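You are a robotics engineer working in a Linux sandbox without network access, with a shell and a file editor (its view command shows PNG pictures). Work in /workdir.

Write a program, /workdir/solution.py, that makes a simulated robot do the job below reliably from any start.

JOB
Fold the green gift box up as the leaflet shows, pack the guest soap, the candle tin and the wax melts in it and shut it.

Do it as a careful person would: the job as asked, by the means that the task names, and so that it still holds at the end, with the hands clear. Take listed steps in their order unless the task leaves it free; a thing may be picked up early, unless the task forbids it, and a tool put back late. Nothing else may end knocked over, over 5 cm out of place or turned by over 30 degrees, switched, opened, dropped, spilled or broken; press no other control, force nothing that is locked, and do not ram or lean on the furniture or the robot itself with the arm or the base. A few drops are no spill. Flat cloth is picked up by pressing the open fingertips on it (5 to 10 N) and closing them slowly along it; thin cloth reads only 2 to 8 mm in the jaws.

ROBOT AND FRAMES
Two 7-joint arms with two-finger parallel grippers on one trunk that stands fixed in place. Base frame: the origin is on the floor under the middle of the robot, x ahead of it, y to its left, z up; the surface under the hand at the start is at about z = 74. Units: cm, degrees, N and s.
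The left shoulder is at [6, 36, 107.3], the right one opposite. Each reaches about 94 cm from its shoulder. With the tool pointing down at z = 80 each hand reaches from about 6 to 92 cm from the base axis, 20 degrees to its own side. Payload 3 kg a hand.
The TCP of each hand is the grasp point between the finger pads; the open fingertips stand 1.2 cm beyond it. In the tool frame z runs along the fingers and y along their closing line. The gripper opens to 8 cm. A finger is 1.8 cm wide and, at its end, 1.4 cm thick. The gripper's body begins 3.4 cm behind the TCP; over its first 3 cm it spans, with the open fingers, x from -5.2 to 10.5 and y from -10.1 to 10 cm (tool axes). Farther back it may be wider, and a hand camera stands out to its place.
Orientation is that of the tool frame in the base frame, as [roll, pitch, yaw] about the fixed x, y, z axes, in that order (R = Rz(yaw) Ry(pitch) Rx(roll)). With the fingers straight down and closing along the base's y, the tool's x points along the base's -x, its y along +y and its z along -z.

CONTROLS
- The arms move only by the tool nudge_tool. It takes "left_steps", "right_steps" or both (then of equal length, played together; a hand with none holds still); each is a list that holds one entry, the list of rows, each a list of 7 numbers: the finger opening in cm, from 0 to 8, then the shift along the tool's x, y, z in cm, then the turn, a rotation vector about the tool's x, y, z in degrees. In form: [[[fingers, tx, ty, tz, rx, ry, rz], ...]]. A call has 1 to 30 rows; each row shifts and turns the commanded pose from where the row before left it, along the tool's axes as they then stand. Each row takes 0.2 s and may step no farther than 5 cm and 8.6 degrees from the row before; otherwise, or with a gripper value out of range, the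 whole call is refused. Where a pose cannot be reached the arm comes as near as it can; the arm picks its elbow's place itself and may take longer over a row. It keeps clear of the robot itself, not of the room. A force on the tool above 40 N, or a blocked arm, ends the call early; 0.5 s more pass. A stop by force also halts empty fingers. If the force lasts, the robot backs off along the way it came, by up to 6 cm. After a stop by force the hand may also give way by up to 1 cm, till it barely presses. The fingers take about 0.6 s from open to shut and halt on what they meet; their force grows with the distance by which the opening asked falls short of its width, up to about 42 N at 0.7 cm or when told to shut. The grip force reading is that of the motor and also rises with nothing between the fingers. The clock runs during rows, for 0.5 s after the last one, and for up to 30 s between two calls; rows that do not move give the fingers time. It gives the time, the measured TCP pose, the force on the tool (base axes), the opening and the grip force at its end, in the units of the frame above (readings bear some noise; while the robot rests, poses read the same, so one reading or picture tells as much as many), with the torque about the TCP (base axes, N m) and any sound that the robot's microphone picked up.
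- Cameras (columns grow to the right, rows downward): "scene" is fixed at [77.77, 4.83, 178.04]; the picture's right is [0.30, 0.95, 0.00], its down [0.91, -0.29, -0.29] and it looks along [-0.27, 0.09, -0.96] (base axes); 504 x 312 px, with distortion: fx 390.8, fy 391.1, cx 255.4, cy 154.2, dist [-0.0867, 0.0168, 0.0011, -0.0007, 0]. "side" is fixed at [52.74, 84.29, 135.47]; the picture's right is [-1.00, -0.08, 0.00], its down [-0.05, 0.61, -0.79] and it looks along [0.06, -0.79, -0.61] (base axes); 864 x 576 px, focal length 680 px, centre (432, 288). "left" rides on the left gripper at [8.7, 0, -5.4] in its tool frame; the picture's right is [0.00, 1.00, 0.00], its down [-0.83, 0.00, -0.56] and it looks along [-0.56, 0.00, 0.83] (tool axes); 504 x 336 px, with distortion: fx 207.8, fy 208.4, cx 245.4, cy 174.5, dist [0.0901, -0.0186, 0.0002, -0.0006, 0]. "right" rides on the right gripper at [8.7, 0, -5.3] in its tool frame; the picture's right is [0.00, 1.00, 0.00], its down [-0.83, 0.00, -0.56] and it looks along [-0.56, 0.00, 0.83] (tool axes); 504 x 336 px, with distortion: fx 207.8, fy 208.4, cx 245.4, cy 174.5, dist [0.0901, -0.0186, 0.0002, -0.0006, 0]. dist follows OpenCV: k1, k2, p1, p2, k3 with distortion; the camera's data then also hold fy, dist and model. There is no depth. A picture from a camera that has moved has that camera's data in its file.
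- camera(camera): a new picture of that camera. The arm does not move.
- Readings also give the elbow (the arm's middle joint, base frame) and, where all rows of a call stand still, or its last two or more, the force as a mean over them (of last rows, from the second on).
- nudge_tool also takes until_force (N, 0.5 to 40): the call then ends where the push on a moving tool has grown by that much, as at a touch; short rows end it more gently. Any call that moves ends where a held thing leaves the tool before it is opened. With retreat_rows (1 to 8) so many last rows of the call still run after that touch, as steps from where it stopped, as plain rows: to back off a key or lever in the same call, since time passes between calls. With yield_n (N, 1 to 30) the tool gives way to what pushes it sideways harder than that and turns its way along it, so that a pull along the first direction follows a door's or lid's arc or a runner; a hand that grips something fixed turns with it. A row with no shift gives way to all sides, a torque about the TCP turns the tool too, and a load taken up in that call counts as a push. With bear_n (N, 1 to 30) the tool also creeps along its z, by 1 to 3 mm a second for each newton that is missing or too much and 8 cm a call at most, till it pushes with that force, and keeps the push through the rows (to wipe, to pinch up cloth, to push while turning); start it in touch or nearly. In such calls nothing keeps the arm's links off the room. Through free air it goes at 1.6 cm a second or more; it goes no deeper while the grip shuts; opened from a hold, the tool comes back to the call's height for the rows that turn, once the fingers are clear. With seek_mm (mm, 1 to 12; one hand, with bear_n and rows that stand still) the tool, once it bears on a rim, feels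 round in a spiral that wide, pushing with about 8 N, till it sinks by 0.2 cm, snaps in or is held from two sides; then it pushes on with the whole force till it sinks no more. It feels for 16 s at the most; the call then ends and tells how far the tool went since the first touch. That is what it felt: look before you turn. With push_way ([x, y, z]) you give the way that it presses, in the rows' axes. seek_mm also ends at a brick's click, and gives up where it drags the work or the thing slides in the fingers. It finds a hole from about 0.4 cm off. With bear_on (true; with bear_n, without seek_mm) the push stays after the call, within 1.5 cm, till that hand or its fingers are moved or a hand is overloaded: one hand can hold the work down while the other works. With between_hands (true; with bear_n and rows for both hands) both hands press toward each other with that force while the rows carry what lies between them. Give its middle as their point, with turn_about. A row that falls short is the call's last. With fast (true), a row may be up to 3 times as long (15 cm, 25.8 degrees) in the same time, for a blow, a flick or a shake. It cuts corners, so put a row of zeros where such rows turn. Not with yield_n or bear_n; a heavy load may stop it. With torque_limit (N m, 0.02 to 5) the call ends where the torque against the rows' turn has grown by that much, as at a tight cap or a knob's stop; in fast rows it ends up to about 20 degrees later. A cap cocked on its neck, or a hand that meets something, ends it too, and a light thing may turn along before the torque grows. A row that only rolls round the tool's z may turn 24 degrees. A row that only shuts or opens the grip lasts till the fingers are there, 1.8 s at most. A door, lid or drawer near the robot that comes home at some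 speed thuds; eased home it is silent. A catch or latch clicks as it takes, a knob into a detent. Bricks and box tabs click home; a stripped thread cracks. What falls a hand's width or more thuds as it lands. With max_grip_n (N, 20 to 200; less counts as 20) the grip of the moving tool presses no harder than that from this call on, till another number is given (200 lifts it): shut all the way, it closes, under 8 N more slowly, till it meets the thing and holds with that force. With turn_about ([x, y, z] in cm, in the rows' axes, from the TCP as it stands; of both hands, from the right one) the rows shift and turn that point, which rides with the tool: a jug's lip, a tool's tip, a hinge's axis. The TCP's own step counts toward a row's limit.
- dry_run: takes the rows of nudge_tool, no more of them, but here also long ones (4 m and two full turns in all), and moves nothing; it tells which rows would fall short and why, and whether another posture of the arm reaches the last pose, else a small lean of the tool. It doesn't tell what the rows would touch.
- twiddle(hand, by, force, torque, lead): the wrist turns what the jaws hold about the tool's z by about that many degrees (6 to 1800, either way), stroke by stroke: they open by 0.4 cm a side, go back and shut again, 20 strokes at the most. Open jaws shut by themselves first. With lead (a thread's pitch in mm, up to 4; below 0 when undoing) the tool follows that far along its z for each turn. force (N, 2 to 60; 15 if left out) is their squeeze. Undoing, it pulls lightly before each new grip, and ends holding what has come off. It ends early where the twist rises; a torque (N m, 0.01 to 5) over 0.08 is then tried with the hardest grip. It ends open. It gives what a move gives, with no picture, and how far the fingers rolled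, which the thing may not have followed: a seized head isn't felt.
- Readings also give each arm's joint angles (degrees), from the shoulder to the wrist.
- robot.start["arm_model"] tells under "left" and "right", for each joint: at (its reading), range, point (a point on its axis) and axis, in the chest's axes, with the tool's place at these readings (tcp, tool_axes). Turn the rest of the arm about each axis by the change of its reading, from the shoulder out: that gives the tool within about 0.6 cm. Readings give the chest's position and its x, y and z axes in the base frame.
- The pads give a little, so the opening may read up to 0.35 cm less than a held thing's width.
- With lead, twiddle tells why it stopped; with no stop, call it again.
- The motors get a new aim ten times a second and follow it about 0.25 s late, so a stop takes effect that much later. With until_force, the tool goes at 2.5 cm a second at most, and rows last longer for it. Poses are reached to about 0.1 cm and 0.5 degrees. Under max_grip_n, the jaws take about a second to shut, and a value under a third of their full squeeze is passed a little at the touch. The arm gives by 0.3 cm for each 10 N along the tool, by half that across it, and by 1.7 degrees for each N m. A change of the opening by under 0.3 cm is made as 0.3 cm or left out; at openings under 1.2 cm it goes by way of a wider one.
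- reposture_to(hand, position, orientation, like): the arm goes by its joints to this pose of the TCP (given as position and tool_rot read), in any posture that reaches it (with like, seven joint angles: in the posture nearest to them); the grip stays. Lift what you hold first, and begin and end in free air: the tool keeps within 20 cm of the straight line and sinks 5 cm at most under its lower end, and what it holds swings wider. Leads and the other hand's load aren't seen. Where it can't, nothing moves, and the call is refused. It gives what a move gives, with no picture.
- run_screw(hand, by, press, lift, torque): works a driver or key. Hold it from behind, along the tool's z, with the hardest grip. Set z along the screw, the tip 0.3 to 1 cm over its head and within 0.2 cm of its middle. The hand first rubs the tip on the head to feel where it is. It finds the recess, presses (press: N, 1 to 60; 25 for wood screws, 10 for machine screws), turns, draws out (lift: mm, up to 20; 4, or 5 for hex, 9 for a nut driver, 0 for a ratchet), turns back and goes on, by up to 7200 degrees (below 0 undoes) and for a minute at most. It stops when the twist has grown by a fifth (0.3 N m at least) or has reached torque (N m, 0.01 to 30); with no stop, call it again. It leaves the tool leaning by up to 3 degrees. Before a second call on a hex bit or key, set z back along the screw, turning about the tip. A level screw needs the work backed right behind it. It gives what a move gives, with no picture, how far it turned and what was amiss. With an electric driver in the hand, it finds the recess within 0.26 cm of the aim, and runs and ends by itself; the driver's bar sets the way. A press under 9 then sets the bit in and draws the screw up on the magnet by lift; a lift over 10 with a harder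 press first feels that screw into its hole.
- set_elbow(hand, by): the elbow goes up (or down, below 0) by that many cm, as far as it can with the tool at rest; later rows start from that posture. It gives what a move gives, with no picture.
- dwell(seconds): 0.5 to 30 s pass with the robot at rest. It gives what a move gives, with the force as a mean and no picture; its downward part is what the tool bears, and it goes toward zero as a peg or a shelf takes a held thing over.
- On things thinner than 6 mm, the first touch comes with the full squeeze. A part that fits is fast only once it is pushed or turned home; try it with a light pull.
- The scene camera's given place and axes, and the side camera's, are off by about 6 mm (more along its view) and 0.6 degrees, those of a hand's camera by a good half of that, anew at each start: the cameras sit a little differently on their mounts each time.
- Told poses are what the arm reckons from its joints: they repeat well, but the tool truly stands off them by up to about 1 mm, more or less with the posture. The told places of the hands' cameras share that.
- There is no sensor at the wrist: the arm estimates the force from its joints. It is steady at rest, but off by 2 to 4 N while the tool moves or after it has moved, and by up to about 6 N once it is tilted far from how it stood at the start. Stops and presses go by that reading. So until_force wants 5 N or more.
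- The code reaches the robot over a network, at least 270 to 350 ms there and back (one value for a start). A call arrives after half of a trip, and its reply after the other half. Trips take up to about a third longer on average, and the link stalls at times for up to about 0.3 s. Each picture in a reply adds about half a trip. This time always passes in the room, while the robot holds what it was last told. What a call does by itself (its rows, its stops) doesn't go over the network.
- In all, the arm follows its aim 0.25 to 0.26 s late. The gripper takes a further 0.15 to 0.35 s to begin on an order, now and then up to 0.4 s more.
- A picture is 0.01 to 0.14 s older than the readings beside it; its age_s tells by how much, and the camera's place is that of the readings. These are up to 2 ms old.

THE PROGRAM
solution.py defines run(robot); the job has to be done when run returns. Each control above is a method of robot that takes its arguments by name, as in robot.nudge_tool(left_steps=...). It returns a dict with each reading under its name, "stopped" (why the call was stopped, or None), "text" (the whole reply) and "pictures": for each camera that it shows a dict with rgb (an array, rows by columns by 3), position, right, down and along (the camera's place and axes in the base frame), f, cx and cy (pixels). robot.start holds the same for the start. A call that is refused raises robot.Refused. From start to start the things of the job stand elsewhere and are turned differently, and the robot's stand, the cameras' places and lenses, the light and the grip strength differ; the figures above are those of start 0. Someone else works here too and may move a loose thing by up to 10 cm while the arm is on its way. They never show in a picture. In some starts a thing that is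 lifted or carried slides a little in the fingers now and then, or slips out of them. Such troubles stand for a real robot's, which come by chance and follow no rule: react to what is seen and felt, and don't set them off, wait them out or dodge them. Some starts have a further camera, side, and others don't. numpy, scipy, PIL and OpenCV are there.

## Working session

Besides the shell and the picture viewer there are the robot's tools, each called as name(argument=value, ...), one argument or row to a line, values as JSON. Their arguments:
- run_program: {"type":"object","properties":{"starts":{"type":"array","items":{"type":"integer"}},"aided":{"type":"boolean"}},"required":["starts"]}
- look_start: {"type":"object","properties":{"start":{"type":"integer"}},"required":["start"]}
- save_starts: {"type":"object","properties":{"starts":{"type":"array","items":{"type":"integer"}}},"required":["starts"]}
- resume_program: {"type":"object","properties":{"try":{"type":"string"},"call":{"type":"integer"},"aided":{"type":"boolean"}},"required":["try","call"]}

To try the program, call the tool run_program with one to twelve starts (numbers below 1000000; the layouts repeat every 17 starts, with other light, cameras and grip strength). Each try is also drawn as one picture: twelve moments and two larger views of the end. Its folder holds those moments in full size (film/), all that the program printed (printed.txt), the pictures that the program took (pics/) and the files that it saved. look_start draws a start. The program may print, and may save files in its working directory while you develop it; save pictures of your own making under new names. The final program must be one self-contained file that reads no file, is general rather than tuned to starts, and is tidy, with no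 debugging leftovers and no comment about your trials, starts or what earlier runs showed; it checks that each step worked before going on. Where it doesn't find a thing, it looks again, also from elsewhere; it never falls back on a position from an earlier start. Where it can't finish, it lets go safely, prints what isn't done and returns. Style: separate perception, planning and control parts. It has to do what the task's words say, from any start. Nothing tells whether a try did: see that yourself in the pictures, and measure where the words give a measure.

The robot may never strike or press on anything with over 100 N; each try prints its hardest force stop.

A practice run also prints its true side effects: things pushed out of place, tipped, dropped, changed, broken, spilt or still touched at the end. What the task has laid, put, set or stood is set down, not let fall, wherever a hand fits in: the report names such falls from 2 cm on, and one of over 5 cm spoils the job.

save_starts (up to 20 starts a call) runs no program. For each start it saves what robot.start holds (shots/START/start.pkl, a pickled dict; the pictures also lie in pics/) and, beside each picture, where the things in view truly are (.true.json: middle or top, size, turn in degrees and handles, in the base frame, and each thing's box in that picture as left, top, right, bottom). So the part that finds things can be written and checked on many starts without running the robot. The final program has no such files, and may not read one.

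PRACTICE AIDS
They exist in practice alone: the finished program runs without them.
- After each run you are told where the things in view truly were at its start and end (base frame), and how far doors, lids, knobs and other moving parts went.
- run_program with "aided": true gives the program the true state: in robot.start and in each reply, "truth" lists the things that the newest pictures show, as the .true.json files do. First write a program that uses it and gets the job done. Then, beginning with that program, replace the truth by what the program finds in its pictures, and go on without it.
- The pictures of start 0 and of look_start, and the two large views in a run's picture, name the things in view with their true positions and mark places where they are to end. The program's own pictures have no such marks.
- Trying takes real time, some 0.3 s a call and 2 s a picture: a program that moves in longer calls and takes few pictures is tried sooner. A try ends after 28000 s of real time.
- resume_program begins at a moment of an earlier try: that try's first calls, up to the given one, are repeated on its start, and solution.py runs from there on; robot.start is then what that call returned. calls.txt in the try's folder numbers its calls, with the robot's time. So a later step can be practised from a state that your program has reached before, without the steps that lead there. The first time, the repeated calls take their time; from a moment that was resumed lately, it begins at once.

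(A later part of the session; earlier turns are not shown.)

```bash
cd /workdir && cat src/4_arms.py src/6_job.py
```

```text
# ---------------------------------------------------------------------------------------------
# Control: the arms
# ---------------------------------------------------------------------------------------------

class Setback(Exception):
    """A step did not go as planned; the job looks again and repeats it."""


class OutOfReach(Setback):
    """An arm cannot follow its way in the posture that it has."""


class Unfinished(Exception):
    """The job cannot go on."""


class Linkage:
    """One arm's joints: which posture suits a pose, and how far the arm gives under a load."""

    STIFFNESS = np.array([1550, 1550, 1550, 1550, 500, 300, 50.0])  # N m / rad

    def __init__(self, start, hand):
        model = start['arm_model'][hand]
        chest, axes = np.array(start['chest position']), np.array(start['chest axes'])
        self.hand, self.side = hand, HANDS[hand]
        self.zero, self.range = np.array(model['at']), np.array(model['range'])
        self.points = np.array(model['point']) @ axes + chest
        self.axes = np.array([unit(a) for a in np.array(model['axis']) @ axes])
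        self.tcp = np.array(model['tcp']) @ axes + chest
        self.tool = (np.array(model['tool_axes']) @ axes).T

    def chain(self, joints):
        """The TCP, the tool's axes, and a point and the axis of each joint."""
        R, t, points, axes = np.eye(3), np.zeros(3), [], []
        for point, axis, angle in zip(self.points, self.axes, np.array(joints) - self.zero):
            points.append(R @ point + t)
            axes.append(R @ axis)
            joint = turn(axis, angle)
            t = t + R @ (point - joint @ point)
            R = R @ joint
        return R @ self.tcp + t, R @ self.tool, np.array(points), np.array(axes)

    def posture(self, pose, twist=None):
        """Joint angles for a pose with the elbow up, where it is clear of the room. Unless the upper
        arm's twist is given, the elbow goes a little inward as the arm reaches down."""

        def miss(joints):
            tcp, tool, _, _ = self.chain(joints)
            wanted = np.interp(joints[1], [0, 25], [0, -28]) if twist is None else twist
            return np.r_[tcp - pose.p, 20 * (tool - pose.R).ravel(), 0.1 * (joints[2] - wanted)]

        x, y, _ = pose.p - self.points[0]
        heading = math.degrees(math.atan2(-self.side * y, x))
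        seed = [heading, 15, 0, 125, 20, 45, heading + self.side * wrist_angle(self.hand, pose.R)]
        return least_squares(miss, np.clip(seed, *(self.range + [1, -1]).T), bounds=self.range.T, max_nfev=25).x

    def give(self, joints, wrench):
        """Shift (cm) and turn (rad) of the TCP under a force and a torque (N m)."""
        tcp, _, points, axes = self.chain(joints)
        jacobian = np.vstack([np.cross(axes, tcp - points).T / 100, axes.T])
        motion = jacobian @ (jacobian.T @ wrench / self.STIFFNESS)
        return 100 * motion[:3], motion[3:]


class Arms:
    """Moves both hands through poses of the base frame and keeps their latest readings."""

    MAX_ROWS = 30

    def __init__(self, robot):
        self.robot = robot
        self.readings = robot.start
        self.linkage = {hand: Linkage(robot.start, hand) for hand in HANDS}
        self.aim = {hand: self.pose(hand) for hand in HANDS}
        self.clicks = 0

    def pose(self, hand):
        R = Rotation.from_euler('xyz', self.readings[hand + '_tool_rot'], degrees=True).as_matrix()
        return Pose(np.array(self.readings[hand + '_position']), R, min(OPEN, max(0.0, self.width(hand))))

    def where(self, hand, tool_point=(0, 0, TIP)):
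        pose = self.pose(hand)
        return pose.p + pose.R @ np.asarray(tool_point, float)

    def force(self, hand):
        return np.array(self.readings[hand + '_contact_force'])

    def width(self, hand):
        return self.readings[hand + '_grip_width']

    def laden(self):
        """Whether the right hand has shut on something thicker than card."""
        return self.aim['right'].grip == 0 and self.width('right') > 1.8

    def joints(self, hand):
        return self.readings[hand + '_joint angles']

    def loaded(self, hand, pose, loads):
        """The aim that brings the tool to a pose while it bears the loads, as (tool point, force)."""
        wrench = sum(np.r_[force, np.cross(pose.R @ np.asarray(point) / 100, force)] for point, force in loads)
        shift, twist = self.linkage[hand].give(self.joints(hand), wrench)
        return Pose(pose.p - shift, Rotation.from_rotvec(-twist).as_matrix() @ pose.R, pose.grip)

    def move(self, ways, step=4.0, swing=7.5, **options):
        """Take each hand through its poses, at most step cm and swing degrees a row; tells whether it
        stopped at a touch."""
        paths = {hand: self._path(hand, way, step, swing) for hand, way in ways.items()}
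        rows, laden = max(len(path) for path in paths.values()), self.laden()
        paths = {hand: path + path[-1:] * (rows - len(path)) for hand, path in paths.items()}
        for first in range(0, rows, self.MAX_ROWS):
            stop = self._nudge({hand: path[first:first + self.MAX_ROWS] for hand, path in paths.items()}, options)
            if not stop:
                continue
            if 'until_force' in options and 'as was asked' in stop:
                return True
            if laden or 'left the tool' not in stop:
                raise (OutOfReach if 'out of reach' in stop else Setback)(stop)
            row = min(first + int(re.search(r'row (\d+)', stop).group(1)), rows) - 1
            return self.move({hand: path[row:] for hand, path in paths.items()}, step, swing, **options)
        return False

    def roam(self, ways, **options):
        """Go through free air; an arm that runs out of reach well above the box stays where it got to."""
        try:
            self.move(ways, **options)
        except OutOfReach:
            for hand, way in ways.items():
                with suppress(OutOfReach):
                    self.move({hand: way[-1:]}, **options)
                if self.where(hand)[2] < TABLE + 9:
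                    raise

    def settle(self):
        """Bring hands that stand off their aim onto it."""
        ways = {}
        for hand, aim in self.aim.items():
            pose = self.pose(hand)
            off = Rotation.from_matrix(pose.R @ aim.R.T).magnitude()
            astray = np.linalg.norm(pose.p - aim.p) > 0.15 or off > 0.012
            if astray and np.linalg.norm(self.force(hand)) < 5:
                ways[hand] = [aim]
                self._adopt(hand)
        if ways:
            self.move(ways)

    def reach(self, ways, **options):
        self.move(ways, **options)
        self.settle()

    def swing(self, hand, pose, twist=None):
        """Go by the joints, through free air, into the usual posture for a pose."""
        try:
            self.readings = self.robot.reposture_to(
                hand=hand, position=pose.p.tolist(), like=self.linkage[hand].posture(pose, twist).tolist(),
                orientation=Rotation.from_matrix(pose.R).as_euler('xyz', degrees=True).tolist())
        except self.robot.Refused as why:
            log('REFUSED %s %s' % (hand, why))  #D
            self.move({hand: [pose]})
        self._adopt(hand)
        if self.readings['stopped']:
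            raise Setback(self.readings['stopped'])

    def stand(self, ways, twists=None):
        """Go through free air, and take up each arm's usual posture at the end of its way."""
        self.roam(ways)
        for hand, (*_, goal) in ways.items():
            twist = (twists or {}).get(hand)
            if abs(self.linkage[hand].posture(goal, twist) - self.joints(hand)).max() > 15:
                self.swing(hand, goal, twist)

    def lift(self, by, *hands):
        self.move({hand: [shifted(self.aim[hand], by * UP)] for hand in hands})

    def grip(self, hand, opening, **options):
        self.move({hand: [self.aim[hand]._replace(grip=opening)] * 4}, **options)

    def bear(self, hand, force, grip=None, keep=False):
        """Press straight down with a force; with keep, go on pressing while the other hand works."""
        aim = self.aim[hand] if grip is None else self.aim[hand]._replace(grip=grip)
        options = {'bear_on': True} if keep else {}
        self.move({hand: [aim] * 6}, bear_n=force, push_way=(aim.R.T @ DOWN).tolist(), **options)

    def touch(self, hand, depth=2.5):
        """Go down until the fingers meet something; tells whether they did."""
        return self.move({hand: [shifted(self.aim[hand], depth * DOWN)]}, step=0.25, until_force=5)

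    def picture(self, camera):
        return self.robot.camera(camera=camera)['pictures'][camera]

    def _adopt(self, hand):
        self.aim[hand] = self.pose(hand)._replace(grip=self.aim[hand].grip)

    def _path(self, hand, way, step, swing):
        path, start = [], self.aim[hand]
        for goal in way:
            yaw = wrist_angle(hand, goal.R) - wrist_angle(hand, start.R)
            tilt = Rotation.from_matrix(start.R.T @ turn(UP, -yaw) @ goal.R).as_rotvec()
            rows = max(1, math.ceil(np.linalg.norm(goal.p - start.p) / step),
                       math.ceil(np.linalg.norm(np.degrees(start.R @ tilt) + yaw * UP) / swing))
            for part in np.arange(1, rows + 1) / rows:
                R = turn(UP, yaw * part) @ start.R @ Rotation.from_rotvec(tilt * part).as_matrix()
                path.append(Pose(start.p + (goal.p - start.p) * part, R, goal.grip))
            start = goal
        return path

    def _nudge(self, paths, options):
        steps = {}
        for hand, path in paths.items():
            rows = []
            for pose in path:
                last = self.aim[hand]
                twist = Rotation.from_matrix(last.R.T @ pose.R).as_rotvec(degrees=True)
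                rows.append([float(pose.grip), *(last.R.T @ (pose.p - last.p)).tolist(), *twist.tolist()])
                self.aim[hand] = pose
            steps[hand + '_steps'] = [rows]
        self.readings = self.robot.nudge_tool(**steps, **options)
        self.clicks += str(self.readings.get('heard', '')).count('click')
        short = [f'{key}: {why}' for key, why in self.readings.items() if 'out of reach' in key]
        stop = self.readings['stopped'] or ', '.join(short)
        if stop or 'bear_n' in options:
            for hand in paths:
                self._adopt(hand)
        return stop


# ---------------------------------------------------------------------------------------------
# The job: looking
# ---------------------------------------------------------------------------------------------

def looking(tilt):
    """Fingers tilted toward the robot, so that the camera looks more nearly straight down."""
    return tool_axes([-sin(tilt), 0, -cos(tilt)], -U)


class Eyes:
    """Brings the cameras to where they see well and keeps the scene up to date."""

    def __init__(self, arms, scene):
        self.arms, self.scene = arms, scene
        self.mounts, self.calibrated = {hand: np.zeros(6) for hand in HANDS}, False

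    def take(self, *cameras):
        return [Picture(camera, self.arms.picture(camera), self.mounts.get(camera, np.zeros(6))) for camera in cameras]

    def survey(self, first_pictures):
        """Find the blank, the table's edge and the leaflet's stand."""
        scene, cameras = self.scene, ('scene', *HANDS)
        pictures = [Picture(camera, first_pictures[camera]) for camera in cameras]
        for view in [None, (45, 20), (60, 34), (40, 34)]:
            if view:
                self.arms.stand({hand: [Frame(view[0], side * view[1], 0).pose((0, 0, 36), lengthwise(), OPEN)]
                                 for hand, side in HANDS.items()})
                pictures = self.take(*cameras)
            box = fit_box(find_box(Box(60, 5, 0), pictures, 28, range(-180, 180, 6), 2), pictures, (2, 1, 0.6))
            if np.mean(agreement(box, pictures, 1)) > 0.3:
                scene.box = box
                scene.table_edge = scene.table_edge or find_table_edge(pictures, box)
                scene.leaflet = scene.leaflet or find_leaflet(pictures, box)
                if scene.table_edge and scene.leaflet:
                    return
        raise Unfinished('the box, the leaflet or the edge of the table cannot be seen')

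    def calibrate(self):
        """Measure how the hands' cameras sit, from two views of the flat blank by each."""
        pictures = self.look()
        frame = self.facing(self.scene.box)
        self.arms.move({hand: [frame.pose((2 * side, 11 + 19 * side, 20), crosswise(hand), OPEN)]
                        for hand, side in HANDS.items()})
        pictures, mounts = pictures + self.take(*HANDS), dict(self.mounts)
        box = fit_box(self.scene.box, pictures, (2, 1, 0.5, 0.3), mounts)
        log('calibrated %.2f' % np.mean(agreement(box, pictures)), mounts)  #D
        if np.mean(agreement(box, pictures)) < 0.8:
            raise Setback('the two views of the blank disagree')
        self.mounts, self.calibrated, self.scene.box = mounts, True, box

    @staticmethod
    def facing(box):
        """The box's frame, as far as the hands can turn with it."""
        return Frame(*box.origin[:2], np.clip(wrapped(box.yaw), -30, 30))

    def look(self, expected=None):
        """Stand back and see how the box and the items round it lie, given how the box should be."""
        scene = self.scene
        guesses = [expected, scene.box] if expected else [scene.box]
        hinges = [hinge for hinge in PANELS if hinge in guesses[0].angles and guesses[0][hinge] != scene.box[hinge]]
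        u, z, axes = (5, 23, looking(20)) if guesses[0].angles else (-2, 20, looking(10))
        left = (u, 22, 29) if guesses[0]['lid'] > 60 else (u, 37, 27) if guesses[0]['back wall'] > 10 else (u, 22, z)
        for shift in [(0, 0), (4, 2), (-4, -2)]:
            frame = self.facing(guesses[0]).offset(*shift)
            stand_back(self.arms, frame, {'left': frame.pose(left, axes, OPEN),
                                          'right': frame.pose((u, -12, z), axes, OPEN)})
            pictures = self.take(*HANDS)
            box = follow_box(guesses, pictures, hinges)
            seen(box, pictures)  #D
            if np.mean(agreement(box, pictures, 0.4 if self.calibrated else 1)) > 0.65:
                scene.move_box(box)
                self.note_items(pictures[1], [name for name in ITEMS if box['lid'] < 20 or not scene.inside(name)])
                return pictures
            found = find_box(box, pictures + self.take('scene'), 24, range(-60, 61, 6), 2)
            guesses = [guess.at(*found.origin[:2], found.yaw) for guess in guesses]
            hinges = [hinge for hinge in PANELS if guesses[0].angles.get(hinge, 0) >= LOW]
        raise Unfinished('the box cannot be made out')

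    def note_items(self, picture, names):
        """Take note of where a picture shows these items; forget one that it should show and doesn't."""
        items = self.scene.items
        sightings = find_items(picture, self.scene.table_edge, self.scene.box, items)
        for name in names:
            if name in sightings:
                items[name] = sightings[name]
            elif name in items and in_view(picture, name, items[name]):
                del items[name]
        seen_items(self.scene, sightings)  #D

    def glance(self, *names):
        """Look with the right hand, from where it is, at these items and at those outside the box."""
        self.note_items(*self.take('right'), [name for name in ITEMS if name in names or not self.scene.inside(name)])

    def search_items(self):
        """Look over the right hand's side of the table until every item has been seen."""
        scene, near = self.scene, self.scene.table_edge + 17
        for x, y, tilt in [(near, -22, 10), (66, -26, 0), (near, -36, 10), (58, -12, 0)]:
            if len(scene.items) < len(ITEMS):
                cross_over(self.arms, Frame(x, y, 0).pose((0, 0, 0), looking(tilt), OPEN))
                self.glance()


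# ---------------------------------------------------------------------------------------------
# The job: its steps
# ---------------------------------------------------------------------------------------------

Fold = namedtuple('Fold', 'what hinges rests slack action')  # rests: the angles that the hinges spring back to

FOLDS = [
    Fold('break the creases of the wings', both('wing'), (18, 18), 1,
         lambda arms, box, again: scoop(arms, wings(arms, box), 24 + 2 * again)),
    Fold('break the creases of the sides', both('side'), (18, 18), 1,
         lambda arms, box, again: scoop(arms, sides(arms, box), 24 + 2 * again)),
    Fold('stand the sides up', both('side'), (78, 78), 10,
         lambda arms, box, again: fold_sides(arms, box, 148 + 2 * again, 68)),
    Fold('turn the back ears in', both('back ear'), (88, 88), 16,
         lambda arms, box, again: fold_ears(arms, box, 'left', 'back ear', 72)),
    Fold('turn the front ears in', both('front ear'), (88, 88), 16,
         lambda arms, box, again: fold_ears(arms, box, 'right', 'front ear', 72)),
    Fold('break the creases of the flap and the inner wall', ['flap', 'inner wall'], (19, 9), 1,
         lambda arms, box, again: scoop(arms, ends(arms, box), 24 + 2 * again)),
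    Fold('crease the front wall', ['front wall'], (39,), 19,
         lambda arms, box, again: raise_front(arms, box))]


class Job:
    """Does the steps in turn, and repeats each until the cameras show that it has worked."""

    def __init__(self, robot):
        self.robot, self.arms, self.scene = robot, Arms(robot), Scene()
        self.eyes = Eyes(self.arms, self.scene)
        self.shoulder = self.arms.linkage['right'].points[0]
        self.lid_felt_home = False

    def do(self):
        self.prepare()
        self.fold()
        self.pack()
        self.shut()

    def not_done(self):
        scene = self.scene
        steps = [('fold the box', scene.box and scene.box.locked and scene.box['back wall'] >= 20),
                 *(('pack the ' + name, scene.packed(name)) for name in ITEMS),
                 ('shut the box', self.is_shut())]
        return [step for step, done in steps if not done]

    def attempt(self, action):
        """Tells whether an action ran to its end; if it didn't, the hands have let go."""
        try:
            action()
            return True
        except (Setback, self.robot.Refused) as setback:
            print('Setback: %s' % setback)
            log('SETBACK ' + str(setback)[:100])  #D
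            let_go(self.arms)
            return False

    def repeat(self, what, done, action, expected=lambda: None, tries=3, passable=None):
        """Act and look, until the step is done; expected gives the box as the action should leave it."""
        for again in range(tries):
            if done():
                return
            stage(self, what, again)  #D
            self.attempt(lambda: action(again))
            if not self.attempt(lambda: self.eyes.look(expected())):
                self.eyes.look(expected())
        if not (passable or done)():
            raise Unfinished('could not ' + what)

    def prepare(self):
        eyes = self.eyes
        eyes.survey(self.robot.start['pictures'])
        self.repeat('measure how the cameras sit', lambda: eyes.calibrated, lambda _: eyes.calibrate())

    def bring_within_reach(self):
        """Slide the blank to where both hands can work on it."""
        scene, place = self.scene, work_place(self.scene)

        def slide(_):
            self.clear(lambda: lane(scene.box, place))
            drag(self.arms, scene.box, place)

        self.repeat('bring the blank within reach', lambda: lies_at(scene.box, place), slide,
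                    lambda: scene.box.at(*place.origin[:2], place.yaw), tries=5, passable=lambda: workable(scene))

    def make(self, fold):
        """Make a fold. One that stays too low for the cameras counts as made once the hands have felt it."""
        scene, rests = self.scene, dict(zip(fold.hinges, fold.rests))
        shows = max(fold.rests) >= LOW

        def action(again):
            if not (scene.box.angles and workable(scene)):
                self.bring_within_reach()
            self.clear(lambda: lane(scene.box, scene.box))
            fold.action(self.arms, scene.box, again)
            if not shows:
                scene.box = scene.box.folded(rests)

        self.repeat(fold.what, lambda: all(scene.box[hinge] >= rests[hinge] - fold.slack for hinge in rests), action,
                    lambda: scene.box.folded(rests) if shows else None)

    def fold(self):
        arms, scene = self.arms, self.scene
        for fold in FOLDS:
            self.make(fold)
        self.repeat('lock the front wall', lambda: scene.box.locked, lambda _: lock_front(arms, scene.box),
                    lambda: scene.box.with_tabs_in() if arms.clicks >= TABS else
                    scene.box.folded(dict.fromkeys(['front wall', 'inner wall', *both('side')], 88)), tries=5)
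        self.repeat('raise the back wall', lambda: scene.box['back wall'] >= 20 or scene.box['far wing'] > 60,
                    lambda _: raise_back(arms, scene.box), lambda: scene.box.folded({'back wall': 33, 'flap': 33}))
        self.repeat('fold the wings in', lambda: min(scene.box[wing] for wing in both('wing')) >= 85,
                    lambda again: fold_wings(arms, scene.box, 164 + 2 * again, 85),
                    lambda: scene.box.folded({'back wall': 20, 'far wing': 90, 'near wing': 90, 'flap': 28}))
        self.repeat('fold the flap in', lambda: scene.box['flap'] >= 48,
                    lambda again: fold_flap(arms, scene.box, 120 + 4 * again),
                    lambda: scene.box.folded({'back wall': 28, 'flap': 60}))

    def pack(self):
        self.repeat('pack the box', lambda: all(map(self.scene.packed, ITEMS)), lambda _: self.pack_next(), tries=12)

    def shut(self):
        scene = self.scene

        def action(_):
            self.lid_felt_home = False
            self.lid_felt_home = (press_again if self.lid_within(20) else shut_lid)(self.arms, scene.box)

        self.repeat('shut the lid', self.is_shut, action,
                    lambda: scene.box.folded({'back wall': 88, 'lid': 92, 'flap': 88}), tries=4)

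    def lid_within(self, angle):
        return self.scene.box['back wall'] + self.scene.box['lid'] > 180 - angle

    def is_shut(self):
        """The last few degrees are felt, for they hardly change the box's outline."""
        return self.lid_felt_home and self.lid_within(12)

    def clear(self, ground):
        """Move aside the items that lie on some ground, which is given as a function."""
        scene = self.scene

        def park_all(_):
            self.eyes.search_items()
            for name in sorted(in_the_way(scene, ground()), key=self.room, reverse=True):
                if name in scene.items:
                    self.park(name, ground())

        self.repeat('find the items and clear them out of the way',
                    lambda: len(scene.items) == len(ITEMS) and not in_the_way(scene, ground()), park_all, tries=5)

    def room(self, name):
        return plan_grasp(self.scene, name, self.shoulder)[1]

    def park(self, name, keep_clear):
        self.move_item(name, lambda grasp: plan_parking(self.scene, grasp, keep_clear))

    def pack_next(self):
        """Put the next item in the box, or first move it or its neighbour to where it can be taken."""
        scene = self.scene
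        self.eyes.search_items()
        name = min((name for name in ITEMS if not scene.packed(name)), key=lambda name: name not in scene.items)
        if name not in scene.items:
            raise Setback('the %s is nowhere to be seen' % name)
        frame, keep_clear = scene.items[name], [Block(scene.box, 12, 16, 9)]
        beside = [other for other, at in scene.items.items()
                  if other != name and at.distance(frame) < 10 and not scene.inside(other)]
        if lean_to_reach(frame, self.shoulder):
            self.park(name, keep_clear)
        elif beside and self.room(name) < 0.4:
            self.park(max(beside + [name], key=self.room), keep_clear)
        else:
            self.move_item(name, lambda grasp: plan_packing(scene, grasp))

    def move_item(self, name, plan_target):
        arms, scene = self.arms, self.scene
        grasp = self.close_in(name)
        target = plan_target(grasp)
        if target is None:
            raise Setback('there is no room for the %s' % name)
        route = plan_route(scene, grasp, target)
        floor, new_floor = (scene.box.floor_under(hold.spot) for hold in (grasp, target))
        pick(arms, grasp, floor)
        del scene.items[name]
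        try:
            carry(arms, name, route)
            put(arms, target, new_floor)
        except Setback:
            if holds(arms, name):
                aim = arms.aim['right']
                carry(arms, name, [shifted(aim, (route[-1].p[2] - aim.p[2]) * UP), *route[::-1]])
                put(arms, grasp, floor)
            raise
        scene.items[name] = target.spot

    def close_in(self, name):
        """Come down over an item, looking at it on the way; returns the grasp for it."""
        scene = self.scene
        grasp, _ = plan_grasp(scene, name, self.shoulder)
        for last, z in zip((0, 16, 8, 8, 8), (16, 8, 8, 8, 8)):
            hover(self.arms, grasp, z)
            self.eyes.glance(name)
            if name not in scene.items:
                raise Setback('the %s is no longer there' % name)
            before, (grasp, _) = grasp, plan_grasp(scene, name, self.shoulder, grasp.spot.yaw)
            if z == last and grasp.spot.distance(before.spot) < 1 and abs(grasp.spot.yaw - before.spot.yaw) < 16:
                hover(self.arms, grasp, z)
                return grasp
        raise Setback('the %s does not keep still' % name)


def run(robot):
    job = Job(robot)
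    try:
        job.do()
        print('The box is folded, packed and shut.')
    except (Unfinished, Setback, robot.Refused) as trouble:
        print('Stopped: %s. Not done: %s.' % (trouble, ', '.join(job.not_done())))
        log('STOPPED %s' % trouble)  #D
        let_go(job.arms)
```

```bash
cd /workdir && sed -n 1,300p src/5_skills.py
```

```text
# ---------------------------------------------------------------------------------------------
# Control: folding
# ---------------------------------------------------------------------------------------------

class Flap:
    """A panel on the rim of the blank, with the hand that folds it by its outer finger."""

    def __init__(self, arms, box, name, hand, hinge, outward, camera, width, lean=0.0, gain=1.0, binding=20):
        self.arms, self.hand, self.width, self.lean, self.gain = arms, hand, width, lean, gain
        self.angle, self.standing = box[name], box[name] > 55
        self.binding = binding  # N cm that the crease resists with when it is folded right over
        self.hinge = box.point([*hinge, 0])
        self.outward, self.camera = box.way(outward), box.way(camera)
        self.outer = np.sign(np.cross(DOWN, self.camera) @ self.outward)
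        self.corner = HALF_FINGER if lean else 0.0
        self.straddle = width + 1.2

    def pad(self, grip):
        """The lower edge of the outer finger's pad, in the tool frame."""
        return np.array([self.corner, self.outer * grip / 2, TIP])

    def pose(self, out, up, roll=0.0, grip=OPEN, inward=0.0, down=0.0, hold=0.0):
        """The aim for the pad's edge, measured from the hinge, as it pushes inward and down and
        the inner finger holds the blank down."""
        R = turn(np.cross(self.outward, UP), roll) @ tool_axes(
            DOWN * cos(self.lean) - self.camera * sin(self.lean), self.camera)
        pad = self.pad(grip)
        inner = [self.corner, -self.outer * (grip / 2 + 1.15), TIP]
        finger_give = inward / 60 if grip < OPEN else 0.0
        at = self.hinge + self.outward * (out - finger_give) + UP * up
        loads = [(pad, self.outward * inward + UP * down), (inner, UP * hold)]
        return self.arms.loaded(self.hand, Pose(at - R @ pad, R, grip), loads)

    def thrust(self, angle):
        """The force that the hand bears along the panel."""
        angle *= self.gain
        return self.arms.force(self.hand) @ (self.outward * cos(angle) + UP * sin(angle))

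    def scooped(self, angle, thrust):
        """The pad wedged against the panel's cut edge, carrying it up by friction."""
        angle *= self.gain
        slant = angle - math.degrees(math.asin(min(1.9 * angle, 25) / self.width / thrust))
        up = 0.18 + self.width * sin(angle) - CARD / 2 * cos(angle)
        roll = math.degrees(math.asin((up - 0.33) / 9.15))
        out = self.width * cos(angle) + CARD / 2 * sin(angle)
        return self.pose(out, up, roll, OPEN, thrust * cos(slant), thrust * sin(slant), 5)

    def bent(self, angle, pushing=True, clear=0.0):
        """The pad pushing the panel, once it stands off the table, to an angle."""
        moment = np.interp(angle, [20, 60, 138, 143], [24, 18, 18, self.binding]) if pushing else 0.0
        if angle <= 90:
            out = self.width * cos(angle) + CARD / 2 * sin(angle) + clear
            up = CARD / 2 + self.width * sin(angle) - CARD / 2 * cos(angle) - 0.9
            roll = np.interp(angle, [25, 70], [-3, 0])
            return self.pose(out, up, roll, self.straddle, moment / self.width / sin(angle), 2 * pushing)
        reach = self.width - 0.9
        out = reach * cos(angle) + CARD / 2 * sin(angle)
        up = CARD / 2 + reach * sin(angle) - CARD / 2 * cos(angle)
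        return self.pose(out, up, 0, self.straddle, moment / reach * sin(angle), -moment / reach * cos(angle))

    def start(self):
        """The angle at which the pad takes the panel up for bending."""
        return min(self.angle, 85) if self.standing else 18

    def beside(self):
        """How far out from the hinge the pad comes down clear of the panel."""
        return self.width * cos(self.start()) + 2.5 if self.standing else self.width + 1


def facing_flaps(arms, box, panel, hinge, width, binding, holds):
    """Two panels across the blank from each other; holds gives each hand's v and its lean."""
    return [Flap(arms, box, name, hand, (side * hinge, holds[hand][0]), side * U, side * V, width, holds[hand][1],
                 binding=binding) for name, (hand, side) in zip(both(panel), HANDS.items())]


def over_blank(arms, box, panel, hinge, width, binding, middle, twists=None):
    """Two facing panels of the flat blank, with the hands brought over them back to back."""
    arms.move({hand: [arms.aim[hand]._replace(R=box.R @ crosswise(hand, 24))] for hand in HANDS})
    arms.stand({hand: [box.pose((8 * side, middle + 7 * side, 15), crosswise(hand, 24), OPEN)]
                for hand, side in HANDS.items()}, twists)
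    return facing_flaps(arms, box, panel, hinge, width, binding,
                        {hand: (middle + 2.3 * side, 24) for hand, side in HANDS.items()})


def wings(arms, box):
    return over_blank(arms, box, 'wing', WING_HINGE, WING, 20, WING_MIDDLE)


def sides(arms, box):
    return over_blank(arms, box, 'side', SIDE_HINGE, WALL, 55, -2, {'left': 60, 'right': 5})


def lid_flap(arms, box, u=0):
    return Flap(arms, box, 'flap', 'left', (u, FLAP_HINGE), V, -U, FLAP)


def ends(arms, box):
    return [lid_flap(arms, box), Flap(arms, box, 'inner wall', 'right', (0, -14.1), -V, -U, 5.0, gain=1.2)]


def scoop(arms, flaps, thrust):
    """Break the creases of two opposite panels that lie flat, by squeezing their cut edges."""

    def together(way, **options):
        arms.move({flap.hand: way(flap) for flap in flaps}, **options)

    together(lambda f: [f.pose(f.width + 0.85, 9, -4), f.pose(f.width + 0.85, 3, -4)])
    arms.settle()
    together(lambda f: [f.pose(f.width + 0.85, 0.8, -4)], step=1)
    together(lambda f: [f.pose(f.width + 0.85, -0.1, -4, down=3)], step=0.3)
    for flap in flaps:
        flap.hinge[2] += np.clip(arms.where(flap.hand, flap.pad(OPEN))[2] - 0.05 - flap.hinge[2], -0.2, 0.3)
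    log('table', [f.hinge[2] for f in flaps])  #D
    together(lambda f: [f.pose(f.width + 0.85, 0.03, -4, down=4), f.pose(f.width, 0.03, -4, down=4),
                    f.pose(f.width, 0.03, -4, inward=8, down=4)], step=0.3)
    together(lambda f: [f.pose(f.width, 0.03, -1.7, OPEN, 8, 3, 3), f.pose(f.width, 0.03, -1.7, OPEN, thrust, 2, 6)],
         step=0.3, swing=1)
    asked = thrust + np.clip(thrust - np.mean([f.thrust(0) for f in flaps]), -4, 8)
    together(lambda f: [f.pose(f.width, 0.03, -1.7, OPEN, asked, 2, 6)])
    log('squeezed %.1f' % asked)  #D
    for angle in range(6, 43, 6):
        together(lambda f: [f.scooped(angle - 3, asked), f.scooped(angle, asked)])
        felt = [f.thrust(angle) for f in flaps]
        log('scoop %d %.1f %.1f %.1f' % (angle, asked, *felt))  #D
        if min(felt) < 10 and angle <= 30:
            raise Setback('a finger slid off the edge of its panel')
        asked = np.clip(asked + 0.5 * (thrust - np.mean(felt) - angle / 30), thrust - 8, thrust + 9)
    together(lambda f: [f.pose(f.width + 0.85, f.width * sin(42 * f.gain), 12), f.pose(f.width + 0.85, 8)], step=0.8)
    log('scooped')  #D


def come_over(arms, flaps):
    arms.reach({f.hand: [f.pose(f.beside(), up, 0, f.straddle) for up in (9, 6 if f.standing else 3)] for f in flaps})


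def straddle(arms, flaps):
    """Put each hand's outer finger against the cut edge of its panel, scooped or standing."""
    arms.move({f.hand: [f.bent(f.start(), False, clear=2.3 if f.standing else 1), f.bent(f.start(), False)]
               for f in flaps}, step=0.7)


def bend(arms, flap, angle):
    """Fold a straddled panel over to an angle, and come back with it."""
    arms.move({flap.hand: [flap.bent(a) for a in [*np.arange(flap.start(), angle - 2, 5), angle]]}, step=1)
    log('bent')  #D
    if angle > 140:
        wanted = flap.bent(angle, pushing=False)
        short = np.clip(arms.pose(flap.hand).p[2] - wanted.p[2], 0, 0.4)
        arms.move({flap.hand: [shifted(arms.aim[flap.hand], 1.3 * short * DOWN)] * 2}, step=0.2)
        log('short %.2f' % short)  #D
    arms.move({flap.hand: [flap.bent(a, False) for a in [*np.arange(angle, 92, -8), 90]]}, step=1)
    flap.standing = True


def bend_pair(arms, flaps, angle, enough):
    """Fold two opposite panels in turn; the idle hand keeps the blank from sliding."""
    straddle(arms, flaps)
    for flap, idle in zip(flaps, flaps[::-1]):
        if flap.angle < enough:
            if idle.standing:
                arms.move({idle.hand: [idle.pose(CARD / 2, idle.width - 3.6, 0, idle.straddle)]}, step=0.7)
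            bend(arms, flap, angle)
    arms.move({f.hand: [f.pose(3, f.width - 1.5, 0, f.straddle), f.pose(3, 10, 0, f.straddle)] for f in flaps}, step=1)
    log('released')  #D


def fold_sides(arms, box, angle, enough):
    flaps = sides(arms, box)
    come_over(arms, flaps)
    bend_pair(arms, flaps, angle, enough)


def hold_down(arms, box, hand, v, force):
    """Pin the blank to the table with the open fingers."""
    arms.reach({hand: [box.pose((0, v, z), lengthwise(), OPEN) for z in (10, 2.3)]})
    if not arms.touch(hand, 3):
        raise Setback('the %s hand did not meet the blank' % hand)
    arms.bear(hand, force, keep=True)


def fold_ear(arms, box, hand, side):
    """Swing an ear round into the box and squeeze it against its side wall."""
    end, wide = HANDS[hand], 6.5

    def pad(inward, beyond, grip=wide, z=3.5):
        at = (side * (SIDE_HINGE - inward + grip / 2), end * (EAR_HINGE + beyond), z + 0.34)
        return box.pose(at, crosswise(hand, 22), grip, (-HALF_FINGER, 0, TIP))

    def swung(angle, reach=4.4):
        lag = np.interp(angle, [60, 110], [1.3, 0])
        return pad(reach * sin(angle) - CARD / 2 * cos(angle) - lag, reach * cos(angle) + CARD / 2 * sin(angle))

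    arms.reach({hand: [pad(-4.6, 4.2, 1.5, z) for z in (7.3, 6.2)]})
    arms.move({hand: [pad(-4.6, 4.2, 1.5)] * 2 + [swung(a) for a in range(10, 121, 10)] + [pad(3.3, -4)]}, step=1)
    arms.move({hand: [pad(1.05, -4, 1.2)] * 4}, step=0.4)
    log('ear squeezed')  #D
    arms.move({hand: [pad(3.6, -4)] * 3 + [swung(a) for a in (120, 100, 80, 65)]}, step=1)
    arms.lift(6, hand)


def fold_ears(arms, box, hand, ear, enough):
    """Turn a pair of ears in with one hand while the other, its elbow out of the way, pins the blank."""
    other, v = ('right', -13.5) if hand == 'left' else ('left', 12.5)
    arms.stand({hand: [box.pose((0, 18 * HANDS[hand], 16), crosswise(hand, 10), OPEN)],
                other: [box.pose((0, v, 16), lengthwise(), OPEN)]}, {other: 15})
    hold_down(arms, box, other, v, 15)
    for name in ('near', 'far'):
        if box[name + ' ' + ear] < enough:
            fold_ear(arms, box, hand, SIDES[name])


def raise_front(arms, box):
    """With the floor pinned, lift the front panels by their scooped end to crease the front wall."""

    def outer_pad(v, z, lean):
        return box.pose((0, v, z), lengthwise(lean), 6.0, (0, -3, TIP))

    hold_down(arms, box, 'left', 9, 20)
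    arms.reach({'right': [outer_pad(-20, 9, 14), outer_pad(-20, 2.5, 14)]})
    arms.move({'right': [outer_pad(*w) for w in (
        (-20, 0.6, 14), (-18.6, 0.6, 14), (-17.7, 1.4, 18), (-16.2, 2.8, 22), (-14.5, 4.3, 22),
        (-13, 5.5, 22), (-11, 6.8, 22), (-8.7, 7.5, 22))]}, step=0.5)
    log('front up')  #D
    arms.move({'right': [outer_pad(-15, 7.5, 22), outer_pad(-18, 12, 12)]}, step=1)


def press_back_ears(arms, box):
    """Pin the box by the tops of its back ears, which also draws both sides upright."""

    def tips(z, grip):
        return box.pose((0, 8.6, z), crosswise('left', 12), grip)

    arms.stand({'left': [box.pose((0, 14, 18), crosswise('left'), OPEN)]})
    arms.reach({'left': [tips(11, OPEN), tips(6.8, OPEN)]})
    arms.move({'left': [tips(5.5, OPEN), tips(5.2, 7.5), tips(4.9, 7.0)]}, step=0.3)
    for grip in (7.0, 6.2, 5.4):
        arms.bear('left', 15, grip, keep=True)
        log('ears pressed')  #D


def front_jaws(box, z, grip, v=-8.3):
    """The right hand's jaws astride the finished front wall."""
    return box.pose((0, v, z), lengthwise(), grip)


def roll_front(arms, box):
    """Push the front wall up and roll the inner wall over the ears and down behind it. The finger
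    first presses close to the wall's top, so that both creases of the roll-over take their share,
    and rises as it closes, so that the tabs do not dig into the floor."""

    def pad(side, v, z, lean, grip):
        return box.pose((0, v, z), lengthwise(lean), grip, (0, side * grip / 2, TIP))

    inner, outer = partial(pad, 1), partial(pad, -1)
    if box['inner wall'] < 40:
        arms.reach({'right': [inner(-17, 12, 20, 5.3), inner(-17.5, 6.8, 20, 5.3)]})
        arms.move({'right': [inner(-9.5, 6.8, 20, 5.3), inner(-7.2, 6.6, 20, 5.3)]}, step=0.6)
        log('over')  #D
        arms.move({'right': [inner(-6.9, z, 20, 5.3) for z in (5.3, 4.4, 4.4)]}, step=0.25)
    else:
        arms.reach({'right': [outer(-14, 10, 20, OPEN), outer(-14, 3.7, 20, OPEN)]})
        arms.move({'right': [outer(-9.2, 3.7, 20, OPEN)] + [outer(-9.3, 3.7, 20, 3.0)] * 4}, step=0.5)
    log('(pressed')  #D
    for place in ((-6.6, 4.1, 10, 3.4), (-6.2, 3.9, 0, 2.8), (-5.4, 3, 0, 3.5), (-5.4, 1.1, 0, 3.5),
                  (-6.4, 1.3, 0, 2.4), (-7.2, 1.6, 0, 1.6)):
        arms.move({'right': [inner(*place)] * 2}, step=0.4)
        log(str(place))  #D


def click_tabs(arms, box):
    """Shut the jaws on the front wall, which brings its tabs over their slots; then bear on it with
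    the palm while the jaws slacken and only guide it."""
    level = box.local(arms.where('right'))[1]
    arms.move({'right': [front_jaws(box, 1.6, 1.6, level)] + [front_jaws(box, 1.8, 0.0, level)] * 4}, step=0.4)
    log('centred')  #D
    for force in (18, 24, 30, 30):
        for push, grip in [(5, 1.25), (5, 0.0)] + [(force, 0.0), (force, 1.25)] * 2:
            if arms.clicks < TABS:
                arms.bear('right', push, grip)
                log('tabs %d %.1f' % (push, grip))  #D
    for grip in (1.25, 1.6):
        arms.bear('right', 30, grip)
        log('seated')  #D
    arms.grip('right', OPEN)


def pinch_front(arms, box):
    """Hold the box by its front wall."""
    arms.reach({'right': [front_jaws(box, 12, 3.5), front_jaws(box, 6.5, 3.5)]})
    arms.move({'right': [front_jaws(box, 1.3, 3.5)] + [front_jaws(box, 1.3, 0.0)] * 4}, step=1)
    log('front pinched')  #D


def lock_front(arms, box):
    """Stand the front wall up, roll it over the ears and click its two tabs home."""
    if box['front wall'] < 80:
        arms.clicks = 0
    press_back_ears(arms, box)
```

```bash
cd /workdir && sed -n 300,569p src/5_skills.py
```

```text
    press_back_ears(arms, box)
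    roll_front(arms, box)
    arms.lift(8, 'left')
    click_tabs(arms, box)


def on_flap(box, rise, fold, grip, beyond=0.0, aside=0.0):
    """The left jaws astride the lid's flap, for the angles of the back wall and of the flap."""

    def way(angle):
        return np.array([0, cos(angle), sin(angle)])

    at = END_HINGE * V + CARD / 2 * UP + (WALL + LID) * way(rise) + (2.4 + beyond) * way(rise + fold)
    return box.pose(at + 2 * U, lengthwise(rise + fold - 90), grip, (0, aside, TIP))


def lead_lid(arms, box, *angles):
    """Lead the lid by its pinched flap through angles of the back wall and of the flap; then let go."""
    for start, end in zip(angles, angles[1:]):
        arms.move({'left': [on_flap(box, *pair, 0.0) for pair in np.linspace(start, end, 14)]}, step=1.5)
        log('led %s' % (end,))  #D
    arms.move({'left': [on_flap(box, *angles[-1], 5.0)] * 3 + [on_flap(box, *angles[-1], 5.0, 7)]})
    log('lid let go')  #D


def lift_lid(arms, box):
    """Tip the scooped flap up between the jaws and lift the lid by it, which breaks the back wall's crease."""
    flap = lid_flap(arms, box, 2)
    come_over(arms, [flap])
    straddle(arms, [flap])
    arms.move({'left': [flap.bent(angle) for angle in np.linspace(flap.start(), 68, 11)]}, step=1)
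    log('flap tipped')  #D
    arms.move({'left': [on_flap(box, 0, 66, grip, aside=max(0, grip - CARD) / 2)
                        for grip in (flap.straddle, 4.3, 3.3, 2.3, 1.3, 0.0, 0.0) for _ in range(2)]}, step=1)
    log('flap pinched')  #D
    lead_lid(arms, box, (0, 66), (66, 45), (26, 38))


def behind_lid(box, v, z):
    return box.pose((0, v, z), crosswise('left', 32), OPEN, (-HALF_FINGER, 0, TIP))


def pushing_lid(box, rise):
    """The left fingertips behind the lid while it rises with the back wall."""
    reach = np.interp(rise, [30, 90], [20, 17.5])
    return behind_lid(box, END_HINGE + reach * cos(rise), CARD / 2 + reach * sin(rise))


def raise_back(arms, box):
    """With the front wall held, stand the back wall up. It springs back part of the way."""
    pinch_front(arms, box)
    if box['back wall'] < 4:
        lift_lid(arms, box)
    arms.reach({'left': [behind_lid(box, 39, 20), behind_lid(box, 39, 5)]})
    arms.move({'left': [behind_lid(box, 28.5, 3.4)]}, step=1)
    log('behind')  #D
    arms.move({'left': [pushing_lid(box, rise) for rise in range(10, 96, 5)]}, step=1.5)
    log('back up')  #D
    arms.move({'left': [pushing_lid(box, rise) for rise in range(90, 29, -5)]}, step=2)
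    log('back let go')  #D
    arms.move({'left': [behind_lid(box, 38, 12)]})
    arms.grip('right', 4)


def fold_wings(arms, box, angle, enough):
    """Fold the lid's wings in against the table. The right hand, upright so as to clear the box, leads the lid down."""
    holds = {'left': (26.8, 24), 'right': (20, 0)}
    far, near = facing_flaps(arms, box, 'wing', WING_HINGE, WING, 20, holds)
    low, radius = near.pose(near.beside(), 0.5, 0, near.straddle), holds['right'][0] - END_HINGE
    arc = [shifted(low, box.way((0, cos(rise) - 1, sin(rise))) * radius) for rise in range(50, -1, -5)]
    arms.move({hand: [arms.aim[hand]._replace(R=box.R @ crosswise(hand, holds[hand][1]))] for hand in HANDS})
    arms.stand({'left': [box.pose((8, 36, 25), crosswise('left', 24), OPEN)],
                'right': [shifted(arc[0], box.way((0, -4, 9)))]})
    arms.reach({'right': arc[:1]})
    arms.move({'right': arc}, step=1)
    log('lid down')  #D
    come_over(arms, [far])
    log('over wing')  #D
    bend_pair(arms, [far, near], angle, enough)


def fold_flap(arms, box, angle):
    """With the front wall held, take the flap, fold it in past square and lift the lid again."""
    rise, fold = box['back wall'], box['flap']
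    pinch_front(arms, box)
    arms.reach({'left': [on_flap(box, rise, fold, OPEN, 7), on_flap(box, rise, fold, OPEN)]}, step=1)
    log('at flap')  #D
    arms.move({'left': [on_flap(box, rise, fold, grip) for grip in (6, 4, 2, 0.0, 0.0, 0.0, 0.0)]})
    log('flap pinched')  #D
    lead_lid(arms, box, (rise, fold), (10, angle), (20, 66), (64, 60), (28, 60))
    arms.grip('right', 4)


def on_lid(angle, reach, off=0.0):
    """A point on the outside of the lid, which stands at an angle to the upright back wall."""
    off += CARD / 2
    return np.array([0, END_HINGE - reach * sin(angle) + off * cos(angle),
                     CARD / 2 + WALL + reach * cos(angle) + off * sin(angle)])


def cradle(box, angle, twist=90):
    """One left fingertip on the lid; as the lid comes down, the other backs up the back wall."""
    span, at = 7.1, on_lid(angle, 6.5 + 2.5 * cos(twist))
    lean = min(32, math.degrees(math.acos((END_HINGE + CARD / 2 - at[1]) / span)))
    at += (on_lid(angle, 0, FINGER * sin(twist)) - on_lid(angle, 0)) * max(0, sin(90 - angle - lean))
    return box.pose(at - U * span / 2 * cos(twist), crosswise('left', lean) @ turn(UP, -twist), span,
                    (-HALF_FINGER * cos(twist), -span / 2, TIP))


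def before_lid(box, v, z, edge):
    """The upper (-1) or lower (1) edge of the right fingertips, which come from the box's front."""
    return box.pose((0, v, z), crosswise('right', 38), OPEN, (edge * HALF_FINGER, 0, TIP))


def press_home(arms, box):
    """Press the lid's front edge down; tells whether it went as low as the walls."""
    arms.move({'right': [before_lid(box, -6.5, 5.15, 1)] * 2}, step=0.2, until_force=20)
    home = arms.where('right', (HALF_FINGER, 0, TIP))[2] < TABLE + WALL + 0.9
    log('pressed', home)  #D
    arms.lift(3, 'right')
    return home


def press_again(arms, box):
    """Press home a lid that already has its wings and its flap in the box."""
    arms.stand({'right': [before_lid(box, -10, 14, 1)]})
    arms.reach({'right': [before_lid(box, -6, 11, 1)]})
    return press_home(arms, box)


def shut_lid(arms, box):
    """Swing the lid over with the left hand; the right holds the box, then tucks the flap in."""
    front = partial(before_lid, box)

    def both_fingers(angle, reach):
        return box.pose(on_lid(angle, reach), crosswise('left', 32), 7.1, (-HALF_FINGER, 0, TIP))

    arms.stand({'left': [behind_lid(box, 37, 27)], 'right': [front(-14, 15, 1)]})
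    arms.reach({'left': [behind_lid(box, 37, 9), behind_lid(box, 28, 7)], 'right': [front(-8.5, 8, 1)]})
    arms.move({'right': [front(-8.5, 6.3, 1)]}, step=0.7)
    if not arms.touch('right', 1.8):
        raise Setback('the right hand did not meet the front wall')
    arms.bear('right', 16, keep=True)
    arms.move({'left': [pushing_lid(box, rise) for rise in range(30, 91, 5)]}, step=1.5)
    arms.move({'left': [both_fingers(angle, np.interp(angle, [20, 42], [12, 9])) for angle in range(6, 43, 4)]}, step=1)
    log('lid 42')  #D
    arms.move({'left': [cradle(box, 42, twist) for twist in range(6, 91, 6)]}, step=1)
    log('pivoted')  #D
    arms.reach({'right': [front(-8.8, 6.2, 1), front(-14.5, 8.2, -1), front(-14.5, 10.2, -1)]}, step=0.7)
    log('hold off')  #D
    arms.move({'left': [cradle(box, angle) for angle in range(45, 73, 3)]}, step=0.4)
    log('lid 72')  #D
    for v, z in ((-11.5, 10.2), (-10.2, 9.4), (-9.3, 7.9), (-8.2, 7.4), (-7.2, 6.9)):
        arms.move({'right': [front(v, z, -1)]}, step=0.4)
        log('tuck')  #D
    arms.move({'left': [cradle(box, 79)], 'right': [front(-7.45, 6.8, -1)]}, step=0.15)
    log('lid 79')  #D
    arms.move({'right': [front(-12, 7.5, -1)]}, step=1)
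    log('off')  #D
    arms.move({'left': [cradle(box, 85)]}, step=0.2, until_force=18)
    log('lid 85')  #D
    arms.move({'right': [front(-12, 10, 1), front(-6.5, 10, 1), front(-6.5, 8.3, 1)]}, step=1.5)
    arms.move({'right': [front(-6.5, 5.6, 1)]}, step=0.25, until_force=12)
    log('lid 90')  #D
    arms.move({'left': [shifted(arms.aim['left'], box.way(way)) for way in (0.6 * V + UP, 2 * V + 8 * UP)]}, step=1)
    return press_home(arms, box)


# ---------------------------------------------------------------------------------------------
# Control: carrying
# ---------------------------------------------------------------------------------------------

def cross_over(arms, pose):
    """Take the right hand up, and over everything on the table, to above a pose."""
    for start in (arms.aim['right'], pose):
        rise = TABLE + OVER_ALL + TIP - start.p[2]
        if start is pose or rise > 3:
            arms.swing('right', shifted(start, rise * UP))


def drag(arms, box, goal):
    """Slide the blank along the table with the left fingertips, which slip on it, most of all as they turn."""
    aside = Frame(goal.origin[0], min(goal.origin[1], box.origin[1]) - 28, 0)
    cross_over(arms, aside.pose((0, 0, 0), lengthwise(), OPEN))
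    v = 9 if box.angles else 6
    hold_down(arms, box, 'left', v, 12)
    start, shift, twist = arms.aim['left'], 1.1 * (goal.point(v * V) - box.point(v * V)), wrapped(goal.yaw - box.yaw)
    twist = np.clip(1.8 * twist + np.clip(twist, -4, 4), -45, 45)
    way = [Pose(start.p + part * shift, turn(UP, part * twist) @ start.R, OPEN) for part in (0.02, 0.06, 1)]
    arms.move({'left': way}, step=0.8, swing=2, bear_n=12)
    log('dragged')  #D


def hover(arms, grasp, z):
    """Bring the open right hand over an item, from above everything else if it has far to go."""
    aim, goal = arms.aim['right'], grasp.pose(z, grasp.opening)
    if np.linalg.norm((goal.p - aim.p)[:2]) > 5 or abs(wrist_angle('right', goal.R) - wrist_angle('right', aim.R)) > 20:
        cross_over(arms, goal)
    arms.reach({'right': [goal]}, step=3)


def holds(arms, name):
    return arms.laden() and abs(arms.width('right') - ITEMS[name].width) < 0.6


def pick(arms, grasp, floor):
    """Come down round an item and grip it gently."""
    z = floor + GRASP_HEIGHT
    if arms.move({'right': [grasp.pose(z, grasp.opening)]}, step=0.5, until_force=8):
        raise Setback('the fingers came down on something')
    arms.move({'right': [grasp.pose(z)] * 7}, max_grip_n=20)
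    log('gripped')  #D
    if not holds(arms, grasp.name):
        raise Setback('the %s is not squarely in the jaws' % grasp.name)


def carry(arms, name, route):
    arms.move({'right': route[:1]}, step=1)
    arms.reach({'right': route[1:]}, step=2, swing=6)
    log('carried')  #D
    if not holds(arms, name):
        raise Setback('the %s slipped out of the jaws' % name)


def put(arms, grasp, floor):
    """Lower the held item until it stands, and let it go."""
    z = floor + GRASP_HEIGHT
    arms.move({'right': [grasp.pose(z - 0.4)]}, step=0.3, until_force=6)
    log('down')  #D
    if arms.where('right')[2] > TABLE + z + 1.2:
        raise Setback('the %s came down on something' % grasp.name)
    opening = ITEMS[grasp.name].width + 0.9
    arms.grip('right', opening)
    arms.move({'right': [grasp.pose(OVER_WALLS + 1, opening)]}, step=1.5)


# ---------------------------------------------------------------------------------------------
# Control: standing back
# ---------------------------------------------------------------------------------------------

def let_go(arms):
    """Set down whatever item is held, let go of the card and draw the fingers straight back."""
    if arms.laden():
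        with suppress(Setback):
            arms.touch('right', max(0.3, arms.where('right')[2] - TABLE - 0.5))
        with suppress(Setback):
            arms.grip('right', min(OPEN, arms.width('right') + 1))
    else:
        for hand in HANDS:
            with suppress(Setback):
                if 0.15 < arms.width(hand) < 4.2:
                    arms.grip(hand, OPEN)
    for hand in reversed(HANDS):
        with suppress(Setback):
            if arms.where(hand)[2] < TABLE + 12:
                arms.move({hand: [shifted(arms.aim[hand], -5 * arms.aim[hand].R[:, 2])]}, step=1.5)


def stand_back(arms, frame, views):
    """Draw the hands up and apart along a frame's v, and then to their places for looking."""
    if frame.local(arms.where('right'))[1] < -24:
        cross_over(arms, views['right'])
    ways = {}
    for hand, view in views.items():
        aim, side = arms.aim[hand], HANDS[hand]
        _, out, up = frame.local(view.p) - frame.local(aim.p)
        ways[hand] = [shifted(aim, frame.way((0, side * np.clip(side * by, 0, 9), max(0, up)))) for by in (0, out)]
    arms.roam(ways, max_grip_n=200)
    arms.swing('right', views['right'])
    arms.stand({hand: [view] for hand, view in views.items()})
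```

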